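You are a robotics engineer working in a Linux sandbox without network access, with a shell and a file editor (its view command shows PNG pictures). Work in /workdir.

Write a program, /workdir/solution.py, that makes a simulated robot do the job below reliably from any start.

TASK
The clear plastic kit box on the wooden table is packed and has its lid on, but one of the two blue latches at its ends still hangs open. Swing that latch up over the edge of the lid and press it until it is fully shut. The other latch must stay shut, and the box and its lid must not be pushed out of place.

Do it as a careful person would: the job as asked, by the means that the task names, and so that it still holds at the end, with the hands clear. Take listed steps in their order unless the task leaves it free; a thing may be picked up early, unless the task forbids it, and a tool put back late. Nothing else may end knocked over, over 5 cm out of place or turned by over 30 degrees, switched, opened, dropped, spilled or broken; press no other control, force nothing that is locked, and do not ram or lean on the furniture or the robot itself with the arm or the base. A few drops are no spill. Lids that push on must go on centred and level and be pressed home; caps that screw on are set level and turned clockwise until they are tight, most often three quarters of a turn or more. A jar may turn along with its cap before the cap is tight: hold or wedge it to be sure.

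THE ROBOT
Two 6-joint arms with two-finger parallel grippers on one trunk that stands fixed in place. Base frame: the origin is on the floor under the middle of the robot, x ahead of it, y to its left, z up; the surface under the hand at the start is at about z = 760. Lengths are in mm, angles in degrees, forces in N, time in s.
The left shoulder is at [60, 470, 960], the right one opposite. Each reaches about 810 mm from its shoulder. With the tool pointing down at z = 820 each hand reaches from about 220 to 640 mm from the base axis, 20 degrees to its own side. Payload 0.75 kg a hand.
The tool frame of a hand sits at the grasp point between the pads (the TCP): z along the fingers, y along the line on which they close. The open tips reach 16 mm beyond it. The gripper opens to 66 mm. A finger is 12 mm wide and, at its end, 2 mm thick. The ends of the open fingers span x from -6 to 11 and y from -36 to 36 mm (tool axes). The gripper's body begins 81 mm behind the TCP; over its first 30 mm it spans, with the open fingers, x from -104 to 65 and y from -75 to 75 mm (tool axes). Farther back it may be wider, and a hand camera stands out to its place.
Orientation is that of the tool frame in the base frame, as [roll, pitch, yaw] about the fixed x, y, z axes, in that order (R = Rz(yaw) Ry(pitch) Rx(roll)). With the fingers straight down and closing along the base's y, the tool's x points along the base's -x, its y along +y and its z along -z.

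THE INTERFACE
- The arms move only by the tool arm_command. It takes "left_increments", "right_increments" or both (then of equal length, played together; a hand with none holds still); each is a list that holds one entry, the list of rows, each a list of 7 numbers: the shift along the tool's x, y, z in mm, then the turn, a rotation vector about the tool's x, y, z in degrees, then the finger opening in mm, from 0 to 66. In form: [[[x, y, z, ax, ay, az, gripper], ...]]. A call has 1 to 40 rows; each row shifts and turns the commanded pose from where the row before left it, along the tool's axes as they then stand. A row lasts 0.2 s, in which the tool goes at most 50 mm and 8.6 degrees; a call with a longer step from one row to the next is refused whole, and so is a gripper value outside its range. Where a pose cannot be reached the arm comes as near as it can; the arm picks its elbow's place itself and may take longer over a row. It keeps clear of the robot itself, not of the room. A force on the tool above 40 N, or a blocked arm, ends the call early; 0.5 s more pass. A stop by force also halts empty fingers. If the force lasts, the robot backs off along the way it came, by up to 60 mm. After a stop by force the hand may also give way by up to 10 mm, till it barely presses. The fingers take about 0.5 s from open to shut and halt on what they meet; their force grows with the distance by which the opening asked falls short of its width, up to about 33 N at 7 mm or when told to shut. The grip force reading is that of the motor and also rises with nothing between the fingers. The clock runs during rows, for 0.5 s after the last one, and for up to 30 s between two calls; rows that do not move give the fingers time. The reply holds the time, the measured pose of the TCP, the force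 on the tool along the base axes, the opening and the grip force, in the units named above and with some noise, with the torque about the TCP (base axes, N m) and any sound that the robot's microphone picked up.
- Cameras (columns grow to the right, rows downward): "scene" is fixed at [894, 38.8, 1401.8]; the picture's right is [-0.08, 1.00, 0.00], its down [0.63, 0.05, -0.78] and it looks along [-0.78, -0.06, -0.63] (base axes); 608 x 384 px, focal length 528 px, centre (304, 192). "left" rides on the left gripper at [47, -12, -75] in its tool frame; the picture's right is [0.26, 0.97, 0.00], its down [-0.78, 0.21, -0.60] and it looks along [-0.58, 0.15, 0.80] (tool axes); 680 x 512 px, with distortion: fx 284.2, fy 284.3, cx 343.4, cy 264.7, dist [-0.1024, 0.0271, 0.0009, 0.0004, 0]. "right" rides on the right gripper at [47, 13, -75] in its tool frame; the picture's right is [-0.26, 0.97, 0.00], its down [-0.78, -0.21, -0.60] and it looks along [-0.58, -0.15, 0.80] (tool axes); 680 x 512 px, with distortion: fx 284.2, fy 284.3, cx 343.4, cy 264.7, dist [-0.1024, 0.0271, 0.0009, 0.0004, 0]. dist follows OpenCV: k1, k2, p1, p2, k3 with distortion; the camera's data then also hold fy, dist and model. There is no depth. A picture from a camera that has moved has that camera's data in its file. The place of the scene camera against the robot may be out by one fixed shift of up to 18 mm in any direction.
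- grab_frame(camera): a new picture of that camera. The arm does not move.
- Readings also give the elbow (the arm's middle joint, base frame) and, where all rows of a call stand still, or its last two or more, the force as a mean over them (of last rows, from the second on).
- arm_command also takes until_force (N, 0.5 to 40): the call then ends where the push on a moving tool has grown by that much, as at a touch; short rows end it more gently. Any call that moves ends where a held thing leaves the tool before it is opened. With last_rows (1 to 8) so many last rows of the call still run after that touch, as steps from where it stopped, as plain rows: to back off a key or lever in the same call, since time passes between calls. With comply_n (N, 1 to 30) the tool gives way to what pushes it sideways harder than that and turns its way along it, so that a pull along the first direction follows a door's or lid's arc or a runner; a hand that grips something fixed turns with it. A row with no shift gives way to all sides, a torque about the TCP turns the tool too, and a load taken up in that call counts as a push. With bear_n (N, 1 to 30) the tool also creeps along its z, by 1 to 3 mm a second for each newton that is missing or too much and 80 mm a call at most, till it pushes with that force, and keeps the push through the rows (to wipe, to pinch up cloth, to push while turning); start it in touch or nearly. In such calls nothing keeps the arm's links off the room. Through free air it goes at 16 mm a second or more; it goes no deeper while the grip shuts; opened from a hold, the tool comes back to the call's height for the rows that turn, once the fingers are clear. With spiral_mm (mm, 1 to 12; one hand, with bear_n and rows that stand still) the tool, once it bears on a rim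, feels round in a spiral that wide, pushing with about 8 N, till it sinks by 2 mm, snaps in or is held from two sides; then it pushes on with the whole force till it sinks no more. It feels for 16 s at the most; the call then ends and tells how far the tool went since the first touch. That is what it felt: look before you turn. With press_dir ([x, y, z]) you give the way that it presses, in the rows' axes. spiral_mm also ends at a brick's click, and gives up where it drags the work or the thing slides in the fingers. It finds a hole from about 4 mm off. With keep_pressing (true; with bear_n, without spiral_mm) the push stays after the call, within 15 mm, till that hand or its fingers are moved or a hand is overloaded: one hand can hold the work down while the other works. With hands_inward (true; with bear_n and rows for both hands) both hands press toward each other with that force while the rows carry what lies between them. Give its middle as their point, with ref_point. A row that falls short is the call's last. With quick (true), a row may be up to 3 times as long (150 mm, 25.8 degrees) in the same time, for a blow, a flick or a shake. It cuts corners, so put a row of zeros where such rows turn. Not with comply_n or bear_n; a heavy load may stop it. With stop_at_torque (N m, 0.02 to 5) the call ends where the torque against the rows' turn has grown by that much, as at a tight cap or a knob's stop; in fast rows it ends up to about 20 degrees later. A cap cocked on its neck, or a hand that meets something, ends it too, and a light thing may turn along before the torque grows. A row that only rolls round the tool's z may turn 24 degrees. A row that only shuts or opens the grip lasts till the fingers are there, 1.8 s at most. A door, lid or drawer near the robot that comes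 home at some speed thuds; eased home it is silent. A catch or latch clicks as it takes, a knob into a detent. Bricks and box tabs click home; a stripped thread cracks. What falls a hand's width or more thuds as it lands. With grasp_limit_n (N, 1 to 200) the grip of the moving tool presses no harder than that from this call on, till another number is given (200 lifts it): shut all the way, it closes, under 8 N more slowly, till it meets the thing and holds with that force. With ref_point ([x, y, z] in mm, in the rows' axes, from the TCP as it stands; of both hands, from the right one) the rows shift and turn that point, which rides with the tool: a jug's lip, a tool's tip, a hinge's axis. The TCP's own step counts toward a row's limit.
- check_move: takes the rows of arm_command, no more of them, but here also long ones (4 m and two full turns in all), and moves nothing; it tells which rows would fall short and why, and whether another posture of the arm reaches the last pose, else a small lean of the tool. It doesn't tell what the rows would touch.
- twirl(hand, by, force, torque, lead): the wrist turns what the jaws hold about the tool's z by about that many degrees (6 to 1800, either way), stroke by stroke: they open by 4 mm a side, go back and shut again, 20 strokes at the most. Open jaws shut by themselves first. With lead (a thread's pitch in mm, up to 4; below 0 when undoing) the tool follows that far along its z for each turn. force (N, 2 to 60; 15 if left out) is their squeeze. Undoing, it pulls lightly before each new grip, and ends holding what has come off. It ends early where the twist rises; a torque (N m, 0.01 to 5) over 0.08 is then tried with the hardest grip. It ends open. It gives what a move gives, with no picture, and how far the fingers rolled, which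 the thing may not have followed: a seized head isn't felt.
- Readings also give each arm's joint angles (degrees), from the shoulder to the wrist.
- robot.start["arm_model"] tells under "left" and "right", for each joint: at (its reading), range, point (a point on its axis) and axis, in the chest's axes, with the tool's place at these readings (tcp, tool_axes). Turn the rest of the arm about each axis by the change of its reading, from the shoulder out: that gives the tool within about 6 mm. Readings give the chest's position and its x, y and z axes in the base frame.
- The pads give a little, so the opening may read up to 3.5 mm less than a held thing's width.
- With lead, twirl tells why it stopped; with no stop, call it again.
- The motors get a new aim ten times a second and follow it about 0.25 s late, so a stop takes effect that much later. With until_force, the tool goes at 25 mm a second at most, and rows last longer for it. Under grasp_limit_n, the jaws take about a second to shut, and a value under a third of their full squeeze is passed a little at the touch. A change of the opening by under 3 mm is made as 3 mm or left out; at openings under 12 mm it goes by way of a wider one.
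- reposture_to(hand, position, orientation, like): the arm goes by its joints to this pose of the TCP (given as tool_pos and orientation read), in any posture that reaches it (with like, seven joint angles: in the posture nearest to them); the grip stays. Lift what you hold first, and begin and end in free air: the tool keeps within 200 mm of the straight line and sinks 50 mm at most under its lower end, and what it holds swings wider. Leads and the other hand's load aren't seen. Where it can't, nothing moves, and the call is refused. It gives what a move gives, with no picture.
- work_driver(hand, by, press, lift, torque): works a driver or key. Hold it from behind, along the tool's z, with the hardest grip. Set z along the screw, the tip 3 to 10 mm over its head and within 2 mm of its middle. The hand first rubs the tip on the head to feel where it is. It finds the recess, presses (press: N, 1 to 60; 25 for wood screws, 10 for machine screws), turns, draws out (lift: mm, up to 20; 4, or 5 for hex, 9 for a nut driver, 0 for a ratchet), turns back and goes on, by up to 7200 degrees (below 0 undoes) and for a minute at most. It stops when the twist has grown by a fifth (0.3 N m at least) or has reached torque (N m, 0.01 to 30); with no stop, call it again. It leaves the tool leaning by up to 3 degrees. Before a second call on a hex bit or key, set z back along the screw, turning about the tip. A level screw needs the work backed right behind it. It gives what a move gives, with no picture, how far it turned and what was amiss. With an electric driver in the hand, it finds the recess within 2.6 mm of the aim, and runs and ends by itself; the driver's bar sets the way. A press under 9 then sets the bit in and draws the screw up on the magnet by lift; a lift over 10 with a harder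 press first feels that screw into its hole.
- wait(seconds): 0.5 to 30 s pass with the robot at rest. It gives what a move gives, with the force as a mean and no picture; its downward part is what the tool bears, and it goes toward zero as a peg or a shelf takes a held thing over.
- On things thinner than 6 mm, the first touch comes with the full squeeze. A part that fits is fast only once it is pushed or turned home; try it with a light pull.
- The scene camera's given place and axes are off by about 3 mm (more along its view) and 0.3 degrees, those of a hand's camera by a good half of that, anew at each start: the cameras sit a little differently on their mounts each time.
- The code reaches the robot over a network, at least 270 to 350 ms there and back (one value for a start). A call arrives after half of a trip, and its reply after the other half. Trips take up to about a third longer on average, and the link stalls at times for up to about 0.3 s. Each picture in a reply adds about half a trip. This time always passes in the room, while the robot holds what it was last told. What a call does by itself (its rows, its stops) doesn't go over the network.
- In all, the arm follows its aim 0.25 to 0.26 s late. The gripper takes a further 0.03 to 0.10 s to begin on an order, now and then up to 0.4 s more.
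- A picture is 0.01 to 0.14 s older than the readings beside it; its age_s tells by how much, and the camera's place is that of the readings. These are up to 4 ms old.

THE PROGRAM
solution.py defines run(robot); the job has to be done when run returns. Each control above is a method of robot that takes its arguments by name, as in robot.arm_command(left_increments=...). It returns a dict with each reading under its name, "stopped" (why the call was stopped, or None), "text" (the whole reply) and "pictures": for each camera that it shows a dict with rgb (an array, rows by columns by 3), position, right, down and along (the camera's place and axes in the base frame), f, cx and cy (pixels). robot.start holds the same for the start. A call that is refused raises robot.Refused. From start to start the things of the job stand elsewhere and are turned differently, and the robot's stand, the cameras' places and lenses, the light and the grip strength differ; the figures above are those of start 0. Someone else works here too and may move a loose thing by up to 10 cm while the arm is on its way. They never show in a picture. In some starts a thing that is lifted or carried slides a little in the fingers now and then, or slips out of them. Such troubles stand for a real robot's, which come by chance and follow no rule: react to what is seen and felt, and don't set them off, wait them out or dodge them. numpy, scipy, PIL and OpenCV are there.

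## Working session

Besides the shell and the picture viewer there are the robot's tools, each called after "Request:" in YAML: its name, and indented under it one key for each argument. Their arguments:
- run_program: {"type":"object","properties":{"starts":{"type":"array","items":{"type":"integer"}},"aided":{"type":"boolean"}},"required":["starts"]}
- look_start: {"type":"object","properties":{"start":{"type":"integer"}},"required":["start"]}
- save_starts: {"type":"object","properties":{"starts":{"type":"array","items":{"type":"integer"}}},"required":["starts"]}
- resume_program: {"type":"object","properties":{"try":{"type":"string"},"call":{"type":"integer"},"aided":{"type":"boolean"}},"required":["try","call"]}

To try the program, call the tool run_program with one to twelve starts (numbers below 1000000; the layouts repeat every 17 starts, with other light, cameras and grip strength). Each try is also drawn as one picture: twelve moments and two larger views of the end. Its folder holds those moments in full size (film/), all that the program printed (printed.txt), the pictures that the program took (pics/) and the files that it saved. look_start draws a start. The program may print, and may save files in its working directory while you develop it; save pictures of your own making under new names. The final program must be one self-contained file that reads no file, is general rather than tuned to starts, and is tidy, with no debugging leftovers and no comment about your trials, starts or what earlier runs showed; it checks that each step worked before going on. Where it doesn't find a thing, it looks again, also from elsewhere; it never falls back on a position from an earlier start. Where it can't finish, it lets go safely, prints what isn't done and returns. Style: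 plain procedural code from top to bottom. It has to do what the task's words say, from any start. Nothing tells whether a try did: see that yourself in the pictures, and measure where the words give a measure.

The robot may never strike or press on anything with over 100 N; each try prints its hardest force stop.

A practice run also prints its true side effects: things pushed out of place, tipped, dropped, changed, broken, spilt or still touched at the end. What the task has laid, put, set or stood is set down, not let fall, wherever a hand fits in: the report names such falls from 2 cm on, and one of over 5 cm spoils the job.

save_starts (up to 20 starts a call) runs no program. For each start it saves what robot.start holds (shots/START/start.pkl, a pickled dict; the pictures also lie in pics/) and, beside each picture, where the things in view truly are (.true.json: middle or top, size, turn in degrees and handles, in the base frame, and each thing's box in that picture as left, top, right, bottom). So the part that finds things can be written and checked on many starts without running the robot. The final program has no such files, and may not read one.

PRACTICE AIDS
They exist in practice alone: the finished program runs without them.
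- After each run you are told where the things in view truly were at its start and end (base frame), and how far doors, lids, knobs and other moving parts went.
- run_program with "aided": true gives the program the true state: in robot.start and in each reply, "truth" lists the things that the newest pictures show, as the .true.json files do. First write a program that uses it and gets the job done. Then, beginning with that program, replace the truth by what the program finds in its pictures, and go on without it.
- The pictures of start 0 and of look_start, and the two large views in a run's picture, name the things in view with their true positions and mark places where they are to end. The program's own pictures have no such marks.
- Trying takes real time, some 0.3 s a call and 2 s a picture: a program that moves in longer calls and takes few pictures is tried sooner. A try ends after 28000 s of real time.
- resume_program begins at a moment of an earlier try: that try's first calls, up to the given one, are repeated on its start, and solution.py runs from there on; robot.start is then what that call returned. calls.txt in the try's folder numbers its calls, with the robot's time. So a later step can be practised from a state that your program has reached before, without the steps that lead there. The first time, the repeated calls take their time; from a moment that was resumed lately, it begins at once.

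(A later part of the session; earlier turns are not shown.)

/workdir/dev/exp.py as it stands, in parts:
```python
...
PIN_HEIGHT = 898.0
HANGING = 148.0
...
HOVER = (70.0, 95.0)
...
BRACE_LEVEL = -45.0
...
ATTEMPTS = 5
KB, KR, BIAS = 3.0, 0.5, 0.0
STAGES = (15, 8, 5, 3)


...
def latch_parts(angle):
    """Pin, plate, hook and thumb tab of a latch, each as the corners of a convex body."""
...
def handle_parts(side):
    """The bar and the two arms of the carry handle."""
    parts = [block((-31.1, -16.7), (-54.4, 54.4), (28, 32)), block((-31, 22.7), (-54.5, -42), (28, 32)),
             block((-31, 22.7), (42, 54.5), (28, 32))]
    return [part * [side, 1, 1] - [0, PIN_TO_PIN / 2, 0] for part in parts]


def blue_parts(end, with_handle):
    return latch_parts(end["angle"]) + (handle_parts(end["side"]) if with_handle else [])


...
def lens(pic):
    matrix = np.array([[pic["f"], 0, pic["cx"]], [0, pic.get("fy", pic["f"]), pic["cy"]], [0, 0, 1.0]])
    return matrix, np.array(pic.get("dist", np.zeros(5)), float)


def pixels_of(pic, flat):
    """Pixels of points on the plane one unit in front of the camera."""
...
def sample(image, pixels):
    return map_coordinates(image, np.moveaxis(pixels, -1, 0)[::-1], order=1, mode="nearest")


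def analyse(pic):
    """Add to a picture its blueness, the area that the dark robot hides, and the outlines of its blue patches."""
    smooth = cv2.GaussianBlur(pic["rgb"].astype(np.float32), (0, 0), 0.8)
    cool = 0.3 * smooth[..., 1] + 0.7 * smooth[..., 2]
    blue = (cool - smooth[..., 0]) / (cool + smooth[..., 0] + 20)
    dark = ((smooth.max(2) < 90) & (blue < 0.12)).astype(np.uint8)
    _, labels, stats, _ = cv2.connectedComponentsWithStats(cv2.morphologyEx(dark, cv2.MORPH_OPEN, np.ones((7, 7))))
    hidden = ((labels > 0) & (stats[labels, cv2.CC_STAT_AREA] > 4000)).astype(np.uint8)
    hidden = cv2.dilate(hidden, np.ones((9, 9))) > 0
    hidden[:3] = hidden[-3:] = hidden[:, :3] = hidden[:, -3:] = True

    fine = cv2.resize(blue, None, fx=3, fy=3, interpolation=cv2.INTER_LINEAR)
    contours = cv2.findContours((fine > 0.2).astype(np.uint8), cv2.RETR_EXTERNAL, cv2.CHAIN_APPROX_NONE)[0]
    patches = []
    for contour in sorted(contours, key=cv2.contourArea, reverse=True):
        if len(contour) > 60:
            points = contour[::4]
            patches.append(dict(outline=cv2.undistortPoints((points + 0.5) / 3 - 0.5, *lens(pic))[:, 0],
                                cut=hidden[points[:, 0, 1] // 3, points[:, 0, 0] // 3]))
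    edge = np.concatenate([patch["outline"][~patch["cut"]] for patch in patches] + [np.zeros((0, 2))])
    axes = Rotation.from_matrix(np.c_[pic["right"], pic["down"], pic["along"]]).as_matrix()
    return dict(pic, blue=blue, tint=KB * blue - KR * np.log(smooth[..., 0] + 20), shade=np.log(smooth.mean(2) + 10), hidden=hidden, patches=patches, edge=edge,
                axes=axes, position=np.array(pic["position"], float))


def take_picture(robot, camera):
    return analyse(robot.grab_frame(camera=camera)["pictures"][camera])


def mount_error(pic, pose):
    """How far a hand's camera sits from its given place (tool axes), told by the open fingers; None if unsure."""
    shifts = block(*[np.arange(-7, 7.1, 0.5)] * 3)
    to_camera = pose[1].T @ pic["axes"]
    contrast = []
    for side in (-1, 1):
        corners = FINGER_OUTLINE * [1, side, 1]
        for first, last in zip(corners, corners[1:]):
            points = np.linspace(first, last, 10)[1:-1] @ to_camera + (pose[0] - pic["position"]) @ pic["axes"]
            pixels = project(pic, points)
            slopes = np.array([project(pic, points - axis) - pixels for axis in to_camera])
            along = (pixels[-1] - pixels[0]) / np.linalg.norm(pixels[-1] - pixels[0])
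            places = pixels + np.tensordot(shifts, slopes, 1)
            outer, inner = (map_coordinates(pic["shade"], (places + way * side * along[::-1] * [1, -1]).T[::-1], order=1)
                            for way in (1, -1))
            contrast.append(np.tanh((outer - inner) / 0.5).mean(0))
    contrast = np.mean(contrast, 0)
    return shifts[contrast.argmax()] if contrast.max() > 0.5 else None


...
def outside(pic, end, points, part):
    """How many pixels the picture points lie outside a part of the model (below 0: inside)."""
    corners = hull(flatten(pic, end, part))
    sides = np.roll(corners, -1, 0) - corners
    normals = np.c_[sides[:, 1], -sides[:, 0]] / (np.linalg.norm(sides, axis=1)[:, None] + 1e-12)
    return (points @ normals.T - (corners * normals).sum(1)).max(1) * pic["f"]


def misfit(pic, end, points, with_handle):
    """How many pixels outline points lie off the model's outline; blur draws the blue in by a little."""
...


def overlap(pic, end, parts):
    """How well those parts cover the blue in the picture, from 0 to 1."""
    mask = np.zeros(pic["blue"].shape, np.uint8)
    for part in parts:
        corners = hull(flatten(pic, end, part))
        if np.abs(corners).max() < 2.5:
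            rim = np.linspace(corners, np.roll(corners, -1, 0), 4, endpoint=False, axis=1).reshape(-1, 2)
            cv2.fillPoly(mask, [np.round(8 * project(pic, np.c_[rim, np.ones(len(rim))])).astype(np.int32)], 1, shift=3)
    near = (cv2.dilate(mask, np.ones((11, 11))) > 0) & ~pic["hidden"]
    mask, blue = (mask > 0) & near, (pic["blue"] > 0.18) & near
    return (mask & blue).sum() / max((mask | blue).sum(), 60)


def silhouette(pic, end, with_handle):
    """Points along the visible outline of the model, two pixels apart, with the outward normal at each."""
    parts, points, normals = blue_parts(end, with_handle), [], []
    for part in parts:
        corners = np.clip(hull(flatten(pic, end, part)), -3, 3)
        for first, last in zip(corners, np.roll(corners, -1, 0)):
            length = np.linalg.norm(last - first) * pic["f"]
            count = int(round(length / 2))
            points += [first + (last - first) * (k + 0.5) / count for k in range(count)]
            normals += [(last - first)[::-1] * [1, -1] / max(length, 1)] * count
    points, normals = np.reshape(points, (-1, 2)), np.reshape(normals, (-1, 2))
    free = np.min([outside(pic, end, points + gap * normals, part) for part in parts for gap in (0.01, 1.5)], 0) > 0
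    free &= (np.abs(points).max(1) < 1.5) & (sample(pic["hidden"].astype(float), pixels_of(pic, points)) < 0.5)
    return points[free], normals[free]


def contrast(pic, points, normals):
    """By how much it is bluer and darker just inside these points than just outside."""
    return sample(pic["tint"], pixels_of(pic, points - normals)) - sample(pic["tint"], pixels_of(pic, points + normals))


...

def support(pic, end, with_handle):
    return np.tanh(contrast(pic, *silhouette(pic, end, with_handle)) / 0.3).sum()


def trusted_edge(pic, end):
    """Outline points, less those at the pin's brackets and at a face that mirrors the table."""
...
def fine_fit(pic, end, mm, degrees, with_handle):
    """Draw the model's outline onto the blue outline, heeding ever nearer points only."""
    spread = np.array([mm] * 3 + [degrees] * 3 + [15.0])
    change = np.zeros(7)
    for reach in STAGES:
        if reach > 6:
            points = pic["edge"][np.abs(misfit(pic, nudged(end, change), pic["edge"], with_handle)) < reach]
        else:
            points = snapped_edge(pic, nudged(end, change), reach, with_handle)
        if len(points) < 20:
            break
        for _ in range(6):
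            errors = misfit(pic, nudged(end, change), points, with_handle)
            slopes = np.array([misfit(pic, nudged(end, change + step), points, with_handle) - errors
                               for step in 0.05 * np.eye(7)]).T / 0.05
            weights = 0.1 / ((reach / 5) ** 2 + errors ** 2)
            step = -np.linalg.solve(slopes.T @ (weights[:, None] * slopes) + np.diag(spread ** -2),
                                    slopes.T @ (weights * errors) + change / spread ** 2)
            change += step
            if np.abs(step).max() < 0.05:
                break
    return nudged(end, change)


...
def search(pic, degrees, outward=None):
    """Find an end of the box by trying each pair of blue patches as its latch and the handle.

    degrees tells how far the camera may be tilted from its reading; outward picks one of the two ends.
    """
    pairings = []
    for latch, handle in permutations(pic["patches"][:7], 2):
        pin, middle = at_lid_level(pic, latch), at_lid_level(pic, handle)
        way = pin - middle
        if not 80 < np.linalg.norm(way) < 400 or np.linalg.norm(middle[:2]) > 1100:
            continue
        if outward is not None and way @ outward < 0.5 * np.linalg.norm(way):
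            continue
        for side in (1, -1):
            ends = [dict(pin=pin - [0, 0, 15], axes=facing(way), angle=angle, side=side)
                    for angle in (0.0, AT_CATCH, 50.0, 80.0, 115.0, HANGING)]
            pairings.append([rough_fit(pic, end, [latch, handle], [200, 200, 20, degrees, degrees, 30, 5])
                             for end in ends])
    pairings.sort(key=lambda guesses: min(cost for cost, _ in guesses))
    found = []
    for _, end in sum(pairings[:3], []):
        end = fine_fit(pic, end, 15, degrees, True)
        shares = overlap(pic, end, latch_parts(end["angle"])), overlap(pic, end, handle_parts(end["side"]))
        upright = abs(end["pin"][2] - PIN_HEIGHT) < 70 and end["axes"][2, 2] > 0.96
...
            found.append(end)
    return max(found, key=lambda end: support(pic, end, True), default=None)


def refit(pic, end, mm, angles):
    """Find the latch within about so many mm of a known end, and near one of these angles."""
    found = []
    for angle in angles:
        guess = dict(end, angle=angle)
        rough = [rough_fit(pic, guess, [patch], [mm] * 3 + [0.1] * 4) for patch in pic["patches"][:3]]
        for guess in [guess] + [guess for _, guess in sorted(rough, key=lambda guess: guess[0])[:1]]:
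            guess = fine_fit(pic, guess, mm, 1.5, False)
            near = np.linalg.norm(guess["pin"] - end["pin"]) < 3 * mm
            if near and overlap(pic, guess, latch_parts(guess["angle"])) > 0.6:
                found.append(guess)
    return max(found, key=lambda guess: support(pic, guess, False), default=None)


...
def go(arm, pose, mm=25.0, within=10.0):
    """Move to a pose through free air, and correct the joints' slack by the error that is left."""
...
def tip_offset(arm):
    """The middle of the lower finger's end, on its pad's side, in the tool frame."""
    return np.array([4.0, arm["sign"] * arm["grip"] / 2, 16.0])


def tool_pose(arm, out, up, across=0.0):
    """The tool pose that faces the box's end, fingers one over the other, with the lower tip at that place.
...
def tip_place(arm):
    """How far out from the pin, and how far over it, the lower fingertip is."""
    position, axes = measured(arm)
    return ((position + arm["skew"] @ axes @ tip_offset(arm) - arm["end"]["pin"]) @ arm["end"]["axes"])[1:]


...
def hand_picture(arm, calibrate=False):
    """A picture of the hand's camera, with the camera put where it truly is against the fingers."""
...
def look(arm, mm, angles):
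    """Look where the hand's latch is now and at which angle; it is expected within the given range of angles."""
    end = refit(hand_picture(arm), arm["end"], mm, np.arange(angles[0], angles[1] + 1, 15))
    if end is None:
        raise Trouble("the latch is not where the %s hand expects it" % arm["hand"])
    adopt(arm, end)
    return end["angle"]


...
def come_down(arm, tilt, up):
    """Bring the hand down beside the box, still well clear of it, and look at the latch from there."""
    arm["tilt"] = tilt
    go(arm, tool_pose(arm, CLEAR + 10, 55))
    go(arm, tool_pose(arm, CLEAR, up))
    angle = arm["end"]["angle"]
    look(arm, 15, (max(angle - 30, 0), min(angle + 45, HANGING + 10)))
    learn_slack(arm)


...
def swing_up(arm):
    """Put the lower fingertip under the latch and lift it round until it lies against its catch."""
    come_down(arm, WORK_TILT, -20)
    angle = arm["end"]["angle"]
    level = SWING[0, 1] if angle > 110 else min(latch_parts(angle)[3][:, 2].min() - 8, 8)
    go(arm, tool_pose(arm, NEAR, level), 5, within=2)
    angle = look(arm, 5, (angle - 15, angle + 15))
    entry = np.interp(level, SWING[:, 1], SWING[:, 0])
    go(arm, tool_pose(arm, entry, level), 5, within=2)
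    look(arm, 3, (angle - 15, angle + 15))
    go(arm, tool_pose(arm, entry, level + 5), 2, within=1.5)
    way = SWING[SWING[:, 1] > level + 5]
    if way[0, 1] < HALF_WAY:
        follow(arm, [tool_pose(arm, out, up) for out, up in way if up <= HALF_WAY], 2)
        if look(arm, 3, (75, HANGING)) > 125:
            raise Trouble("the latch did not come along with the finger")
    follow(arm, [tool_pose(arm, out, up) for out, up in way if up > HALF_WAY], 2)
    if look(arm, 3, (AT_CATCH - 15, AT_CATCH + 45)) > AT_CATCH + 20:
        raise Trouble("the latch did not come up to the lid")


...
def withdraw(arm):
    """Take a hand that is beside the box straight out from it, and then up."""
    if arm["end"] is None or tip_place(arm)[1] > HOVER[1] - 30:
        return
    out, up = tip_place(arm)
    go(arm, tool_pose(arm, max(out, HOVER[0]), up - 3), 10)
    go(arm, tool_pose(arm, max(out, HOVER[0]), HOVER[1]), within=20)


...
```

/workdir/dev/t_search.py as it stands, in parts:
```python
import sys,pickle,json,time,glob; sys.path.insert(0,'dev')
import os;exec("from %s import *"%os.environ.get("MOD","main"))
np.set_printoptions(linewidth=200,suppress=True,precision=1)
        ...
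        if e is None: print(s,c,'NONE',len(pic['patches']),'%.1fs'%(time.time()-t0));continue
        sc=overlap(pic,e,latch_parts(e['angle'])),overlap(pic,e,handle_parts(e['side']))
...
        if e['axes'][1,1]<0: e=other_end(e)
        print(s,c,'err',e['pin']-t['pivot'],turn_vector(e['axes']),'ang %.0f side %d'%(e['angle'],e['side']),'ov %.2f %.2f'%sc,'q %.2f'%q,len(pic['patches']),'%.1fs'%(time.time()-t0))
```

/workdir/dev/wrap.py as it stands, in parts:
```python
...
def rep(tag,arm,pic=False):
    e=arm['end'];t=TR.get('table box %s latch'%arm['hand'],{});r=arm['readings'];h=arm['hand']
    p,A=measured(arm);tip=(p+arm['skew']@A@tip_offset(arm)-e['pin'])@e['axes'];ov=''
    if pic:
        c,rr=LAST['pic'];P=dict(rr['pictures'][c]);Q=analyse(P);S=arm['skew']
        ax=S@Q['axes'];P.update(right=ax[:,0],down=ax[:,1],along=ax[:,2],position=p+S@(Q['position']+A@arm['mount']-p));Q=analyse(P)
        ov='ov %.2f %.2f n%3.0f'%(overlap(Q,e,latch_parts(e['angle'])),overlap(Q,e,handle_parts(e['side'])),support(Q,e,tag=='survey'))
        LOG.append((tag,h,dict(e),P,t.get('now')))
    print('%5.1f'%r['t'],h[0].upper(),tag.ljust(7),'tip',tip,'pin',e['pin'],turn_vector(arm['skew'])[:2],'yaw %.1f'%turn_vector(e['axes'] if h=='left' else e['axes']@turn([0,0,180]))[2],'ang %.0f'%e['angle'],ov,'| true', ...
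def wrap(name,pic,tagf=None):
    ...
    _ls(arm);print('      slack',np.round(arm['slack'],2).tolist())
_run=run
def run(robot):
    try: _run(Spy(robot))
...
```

```bash
cd /workdir; python3 - <<'E'
s=open('dev/exp.py').read()
def rep(a,b):
    global s
    assert s.count(a)==1,(s.count(a),a)
    s=s.replace(a,b)
rep("KB, KR, BIAS = 3.0, 0.5, 0.0\nSTAGES = (15, 8, 5, 3)\n","")
rep("for reach in STAGES:","for reach in (15, 8, 5, 3):")
a=s.index('def analyse(');b=s.index('def take_picture')
s=s[:a]+'''def analyse(pic):
    """Add to a picture the outlines of its blue patches, the area that the dark robot hides, and its tint.

    The tint is high on the blue parts, also where they mirror the table and look merely dark.
    """
    smooth = cv2.GaussianBlur(pic["rgb"].astype(np.float32), (0, 0), 0.8)
    red, cool = smooth[..., 0], 0.3 * smooth[..., 1] + 0.7 * smooth[..., 2]
    blue = (cool - red) / (cool + red + 20)
    dark = ((smooth.max(2) < 90) & (blue < 0.12)).astype(np.uint8)
    _, labels, stats, _ = cv2.connectedComponentsWithStats(cv2.morphologyEx(dark, cv2.MORPH_OPEN, np.ones((7, 7))))
    hidden = ((labels > 0) & (stats[labels, cv2.CC_STAT_AREA] > 4000)).astype(np.float32)
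    hidden = cv2.dilate(hidden, np.ones((9, 9)))
    hidden[:3] = hidden[-3:] = hidden[:, :3] = hidden[:, -3:] = 1

    fine = cv2.resize(blue, None, fx=3, fy=3, interpolation=cv2.INTER_LINEAR)
    contours = cv2.findContours((fine > 0.2).astype(np.uint8), cv2.RETR_EXTERNAL, cv2.CHAIN_APPROX_NONE)[0]
    patches = []
    for contour in sorted(contours, key=cv2.contourArea, reverse=True):
        if len(contour) > 60:
            pixels = (contour[::4] + 0.5) / 3 - 0.5
            patches.append(dict(outline=cv2.undistortPoints(pixels, *lens(pic))[:, 0],
                                cut=sample(hidden, pixels[:, 0]) > 0.5))
    edge = np.concatenate([patch["outline"][~patch["cut"]] for patch in patches] + [np.zeros((0, 2))])
    axes = Rotation.from_matrix(np.c_[pic["right"], pic["down"], pic["along"]]).as_matrix()
    return dict(pic, tint=3 * blue - 0.5 * np.log(red + 20), shade=np.log(smooth.mean(2) + 10), hidden=hidden,
                patches=patches, edge=edge, axes=axes, position=np.array(pic["position"], float))


'''+s[b:]
rep('''    contrast = []
    for side in (-1, 1):''','''    scores = []
    for side in (-1, 1):''')
rep('''            outer, inner = (map_coordinates(pic["shade"], (places + way * side * along[::-1] * [1, -1]).T[::-1], order=1)
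                            for way in (1, -1))
            contrast.append(np.tanh((outer - inner) / 0.5).mean(0))
    contrast = np.mean(contrast, 0)
    return shifts[contrast.argmax()] if contrast.max() > 0.5 else None''','''            normal = side * along[::-1] * [1, -1]
            step = sample(pic["shade"], places + normal) - sample(pic["shade"], places - normal)
            scores.append(np.tanh(step / 0.5).mean(1))
    score = np.mean(scores, 0)
    return shifts[score.argmax()] if score.max() > 0.5 else None''')
rep('''    """How many pixels outline points lie off the model's outline; blur draws the blue in by a little."""
    return np.min([outside(pic, end, points, part) for part in blue_parts(end, with_handle)], 0) + BIAS''','''    """How many pixels the picture points lie outside the model as a whole."""
    return np.min([outside(pic, end, points, part) for part in blue_parts(end, with_handle)], 0)''')
a=s.index('def overlap(');b=s.index('def silhouette');s=s[:a]+s[b:]
rep('''    parts, points, normals = blue_parts(end, with_handle), [], []
    for part in parts:''','''    points, normals = [], []
    for part in blue_parts(end, with_handle):''')
rep('''    free = np.min([outside(pic, end, points + gap * normals, part) for part in parts for gap in (0.01, 1.5)], 0) > 0
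    free &= (np.abs(points).max(1) < 1.5) & (sample(pic["hidden"].astype(float), pixels_of(pic, points)) < 0.5)
''','''    free = (np.abs(points).max(1) < 1.5) & (sample(pic["hidden"], pixels_of(pic, points)) < 0.5)
    for gap in (0.01, 1.5):
        free &= misfit(pic, end, points + gap * normals, with_handle) > 0
''')
rep('''    """By how much it is bluer and darker just inside these points than just outside."""''','''    """By how much the tint is higher just inside these points than just outside."""''')
rep('''    return sample(pic["tint"], pixels_of(pic, points - normals)) - sample(pic["tint"], pixels_of(pic, points + normals))''','''    inner, outer = pixels_of(pic, points - normals), pixels_of(pic, points + normals)
    return sample(pic["tint"], inner) - sample(pic["tint"], outer)''')
rep('''def support(pic, end, with_handle):
    return np.tanh(contrast(pic, *silhouette(pic, end, with_handle)) / 0.3).sum()
''','''def support(pic, end, with_handle):
    """How many points of the model's outline lie on an edge of the picture, and which share of them that is."""
    scores = np.tanh(contrast(pic, *silhouette(pic, end, with_handle)) / 0.3)
    return scores.sum(), scores.sum() / max(len(scores), 120 if with_handle else 35)
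''')
rep('''    """Draw the model's outline onto the blue outline, heeding ever nearer points only."""''','''    """Draw the model's outline onto that of the blue patches, and then onto the edges nearest to it."""''')
rep('''        shares = overlap(pic, end, latch_parts(end["angle"])), overlap(pic, end, handle_parts(end["side"]))
        upright = abs(end["pin"][2] - PIN_HEIGHT) < 70 and end["axes"][2, 2] > 0.96
        if upright and min(shares) > 0.4 and sum(shares) > 1.15 and end["angle"] > -15:''','''        possible = abs(end["pin"][2] - PIN_HEIGHT) < 70 and end["axes"][2, 2] > 0.96 and end["angle"] > -15
        if possible and support(pic, end, False)[1] > 0.5 and support(pic, end, True)[1] > 0.75:''')
rep('''if near and overlap(pic, guess, latch_parts(guess["angle"])) > 0.6:''','''if near and support(pic, guess, False)[1] > 0.65:''')
rep('''    end = refit(hand_picture(arm), arm["end"], mm, np.arange(angles[0], angles[1] + 1, 15))''','''    starts = np.unique(np.clip(np.arange(angles[0], angles[1] + 1, 15), 0, HANGING))
    end = refit(hand_picture(arm), arm["end"], mm, starts)''')
rep('''    look(arm, 15, (max(angle - 30, 0), min(angle + 45, HANGING + 10)))''','''    look(arm, 15, (angle - 45, angle + 45))''')
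rep('''look(arm, 3, (75, HANGING)) > 125''','''look(arm, 3, (75, 150)) > 130''')
rep('''    """Take a hand that is beside the box straight out from it, and then up."""
    if arm["end"] is None or tip_place(arm)[1] > HOVER[1] - 30:
        return
    out, up = tip_place(arm)
    go(arm, tool_pose(arm, max(out, HOVER[0]), up - 3), 10)
''','''    """Take a hand that is beside the box down from the latch's tab, so as not to hook it, then out and up."""
    if arm["end"] is None or tip_place(arm)[1] > HOVER[1] - 30:
        return
    out, up = tip_place(arm)
    low = max(up - 15, BRACE_LEVEL)
    go(arm, tool_pose(arm, out + 4, low), 4, within=4)
    go(arm, tool_pose(arm, max(out, HOVER[0]), low), 10)
''')
open('dev/main.py','w').write(s)

w=open('dev/wrap.py').read()
w=w.replace('''ov='ov %.2f %.2f n%3.0f'%(overlap(Q,e,latch_parts(e['angle'])),overlap(Q,e,handle_parts(e['side'])),support(Q,e,tag=='survey'))''','''ov='q %.2f %.2f'%(support(Q,e,False)[1],support(Q,e,True)[1])''')
w=w.replace('''_run=run
''','''_fo=follow
def follow(arm,wp,mm):
    _fo(arm,wp,mm)
    if arm['grip']==0 and mm==2:
        g=((wp[-1][0]+arm['skew']@wp[-1][1]@tip_offset(arm)-arm['end']['pin'])@arm['end']['axes'])[1]
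        print('(%.0f %.1f)'%(g,tip_place(arm)[0]-g),end=' ' if tip_place(arm)[0]-g<=3 else '\\n')
wrap('withdraw',False)
_run=run
''')
open('dev/wrap.py','w').write(w)
t=open('dev/t_search.py').read()
t=t.replace("sc=overlap(pic,e,latch_parts(e['angle'])),overlap(pic,e,handle_parts(e['side']))","sc=support(pic,e,False)[1],support(pic,e,True)[1]").replace("        q=support(pic,e,True)/len(silhouette(pic,e,True)[0])\n","").replace("'q %.2f'%q,","")
open('dev/t_search.py','w').write(t)
E
cat dev/main.py dev/wrap.py > solution.py
export OMP_NUM_THREADS=1; (python3 dev/t_search.py scene,right,left $(seq 0 18) > /tmp/b1 2>&1 & python3 dev/t_search.py scene,right,left $(seq 19 36) > /tmp/b2 2>&1; wait); cat /tmp/b1 /tmp/b2 | grep -v -E "(left|right) NONE"; python3 - <<'E'
import sys,pickle;sys.path.insert(0,'dev')
import main,main_v2,numpy as np
from scipy.spatial.transform import Rotation
for s in (0,1,2):
    d=pickle.load(open(f'shots/{s}/start.pkl','rb'))
    for h in('left','right'):
        pose=np.array(d[h+'_tool_pos']),Rotation.from_euler('xyz',d[h+'_orientation'],degrees=True).as_matrix()
        print(main.mount_error(main.analyse(d['pictures'][h]),pose),main_v2.mount_error(main_v2.analyse(d['pictures'][h]),pose))
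E
```

```text
0 scene err [13.7  0.2 -5.4] [ 0.1 -0.   0.2] ang 148 side 1 ov 0.79 0.91 2 1.9s
0 right err [-6.8 20.4  2.7] [-0.8 -1.5  4. ] ang 0 side 1 ov 0.70 0.89 4 3.0s
1 scene err [-8.1 -0.4 -8.2] [ 0.1  0.  -0.1] ang 148 side 1 ov 0.84 0.93 3 2.8s
2 scene err [-11.9   1.3 -10.1] [-0.   0.1 -1.3] ang 109 side 1 ov 0.77 0.90 3 2.8s
3 scene err [-7.6  4.9 -3.5] [-0.  -0.   0.4] ang 148 side 1 ov 0.89 0.93 3 2.6s
4 scene err [ 5.  -7.5 -3.5] [-0.   0.1  0.1] ang 118 side 1 ov 0.83 0.88 3 2.7s
5 scene err [-0.4 -8.9 -4.1] [-0.2 -0.   0.3] ang 148 side 1 ov 0.82 0.92 2 1.9s
6 scene err [-10.6  12.2  -4.7] [-0.  0.  0.] ang 148 side 1 ov 0.84 0.91 3 2.6s
7 scene err [ -0.1 -10.1  -3.9] [-0.1  0.   0. ] ang 148 side 1 ov 0.91 0.95 3 2.5s
8 scene err [ 5.7 -2.8 -5.3] [-0.  -0.  -0.3] ang 148 side 1 ov 0.93 0.96 3 2.4s
8 right err [-4.3  1.2 -8.8] [0.4 2.4 0.1] ang 148 side 1 ov 0.51 0.79 3 2.7s
9 scene err [-2.1 -4.6 -7. ] [ 0.1 -0.1  0.3] ang 148 side 1 ov 0.95 0.94 4 2.4s
10 scene err [-4.7 -0.6 -0.8] [ 0.  -0.   0.1] ang 148 side 1 ov 0.88 0.92 3 2.5s
11 scene err [-4.2  7.8 -6.8] [ 0.  -0.   0.4] ang 148 side 1 ov 0.75 0.91 3 2.7s
12 scene err [ 6.5 -4.7 -6.8] [0.1 0.  0. ] ang 148 side 1 ov 0.61 0.86 3 2.7s
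13 scene err [-12.2  -2.8  -3.2] [-0.1  0.  -0.3] ang 148 side 1 ov 0.77 0.90 3 2.8s
14 scene err [14.2 -5.3 -5.8] [-0.  -0.   0.3] ang 148 side 1 ov 0.91 0.95 3 2.9s
14 right err [ -5.3 -14.9 -15.6] [-2.4  1.1  0.1] ang 0 side 1 ov 0.69 0.91 3 2.1s
15 scene err [ 6.5  8.7 -6.6] [ 0.  -0.   0.1] ang 148 side 1 ov 0.87 0.94 3 2.9s
15 right err [ 5.5 18.9 16.7] [ 1.7 -3.9  0.8] ang 0 side 1 ov 0.76 0.92 2 2.2s
15 left err [ 2.9  5.  -1.6] [ 2.   0.5 -0.5] ang 148 side 1 ov 0.91 0.85 3 2.8s
16 scene err [ 6.9 -4.1 -0.7] [-0.   0.   0.1] ang 148 side 1 ov 0.81 0.92 3 3.0s
17 scene err [ 6.6 -6.9 -6.3] [-0.2  0.  -0. ] ang 148 side 1 ov 0.91 0.95 5 3.1s
17 right err [-9.7 12.6 -0. ] [-0.6 -1.3  4.2] ang 0 side 1 ov 0.72 0.93 2 2.1s
18 scene err [-13.    7.4  -4.3] [0.  0.  0.1] ang 148 side 1 ov 0.79 0.90 3 2.6s
19 scene err [-0.9 10.  -6.3] [ 0.1 -0.  -0.2] ang 148 side 1 ov 0.79 0.91 3 2.8s
20 scene err [-4.5 11.4 -1.9] [-0.1  0.   0.4] ang 148 side 1 ov 0.81 0.92 3 2.7s
21 scene err [-2.9  9.1 -4.5] [0.1 0.  0.3] ang 148 side 1 ov 0.79 0.91 3 2.7s
22 scene err [-7.9 -4.6 -3.1] [-0.   0.   0.3] ang 148 side 1 ov 0.92 0.95 3 2.7s
23 scene err [11.4 -2.5 -1.9] [ 0. -0. -0.] ang 148 side 1 ov 0.94 0.96 3 2.5s
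24 scene err [ -3.4 -11.9  -3.5] [ 0.  -0.1  0.3] ang 148 side 1 ov 0.79 0.91 2 1.9s
25 scene err [  0.5 -13.9  -4.2] [ 0.  -0.   0.2] ang 148 side 1 ov 0.89 0.95 3 2.7s
26 scene err [ 1.6  9.7 -8.9] [ 0.2 -0.1  0.2] ang 148 side 1 ov 0.93 0.94 3 2.5s
27 scene err [ 9.9  5.1 -6.5] [0.  0.  0.3] ang 148 side 1 ov 0.86 0.94 3 2.6s
27 left err [18.   6.1  8. ] [ 2.3 -3.7  0.3] ang 148 side 1 ov 0.88 0.89 2 1.9s
28 scene err [-6.1 -6.1  1.7] [ 0.1  0.  -0. ] ang 148 side 1 ov 0.83 0.93 3 2.6s
29 scene err [-10.1   8.5  -4.9] [-0.1  0.   0.4] ang 0 side 1 ov 0.60 0.94 5 2.4s
30 scene err [-5.3 -1.3 -4.7] [0.  0.  0.7] ang 148 side 1 ov 0.92 0.95 3 2.6s
31 scene err [  0.8 -13.6  -4.5] [-0. -0. -1.] ang 108 side 1 ov 0.71 0.86 2 1.9s
32 scene err [  3.  -11.4  -1.7] [-0.1  0.   0.3] ang 148 side 1 ov 0.92 0.96 2 2.0s
33 scene err [ 9.9  5.8 -0.4] [ 0.1 -0.1  0.3] ang 148 side 1 ov 0.94 0.96 4 3.1s
34 scene err [-7.3 -3.  -2.5] [-0.1  0.   0.1] ang 148 side 1 ov 0.90 0.94 3 2.9s
34 right err [-3.3 18.4 -0.6] [-1.  -1.3  3.8] ang 0 side 1 ov 0.77 0.93 3 3.4s
35 scene err [-7.8 -9.1 -7.1] [-0.1  0.   0.4] ang 148 side 1 ov 0.83 0.93 3 3.0s
36 scene err [ 4.4 -5.7 -2.7] [0.  0.1 0.3] ang 148 side 1 ov 0.69 0.88 3 2.8s
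[-2.   0.5  3.5] [-2.   0.5  3.5]
[-4. -1.  2.] [-4. -1.  2.]
[ 3.  -0.5  1. ] [ 3.  -0.5  1. ]
[ 2.   2.5 -1. ] [ 2.   2.5 -1. ]
[1.5 0.  1. ] [1.5 0.  1. ]
[ 1.   0.5 -2.5] [ 1.   0.5 -2.5]
```

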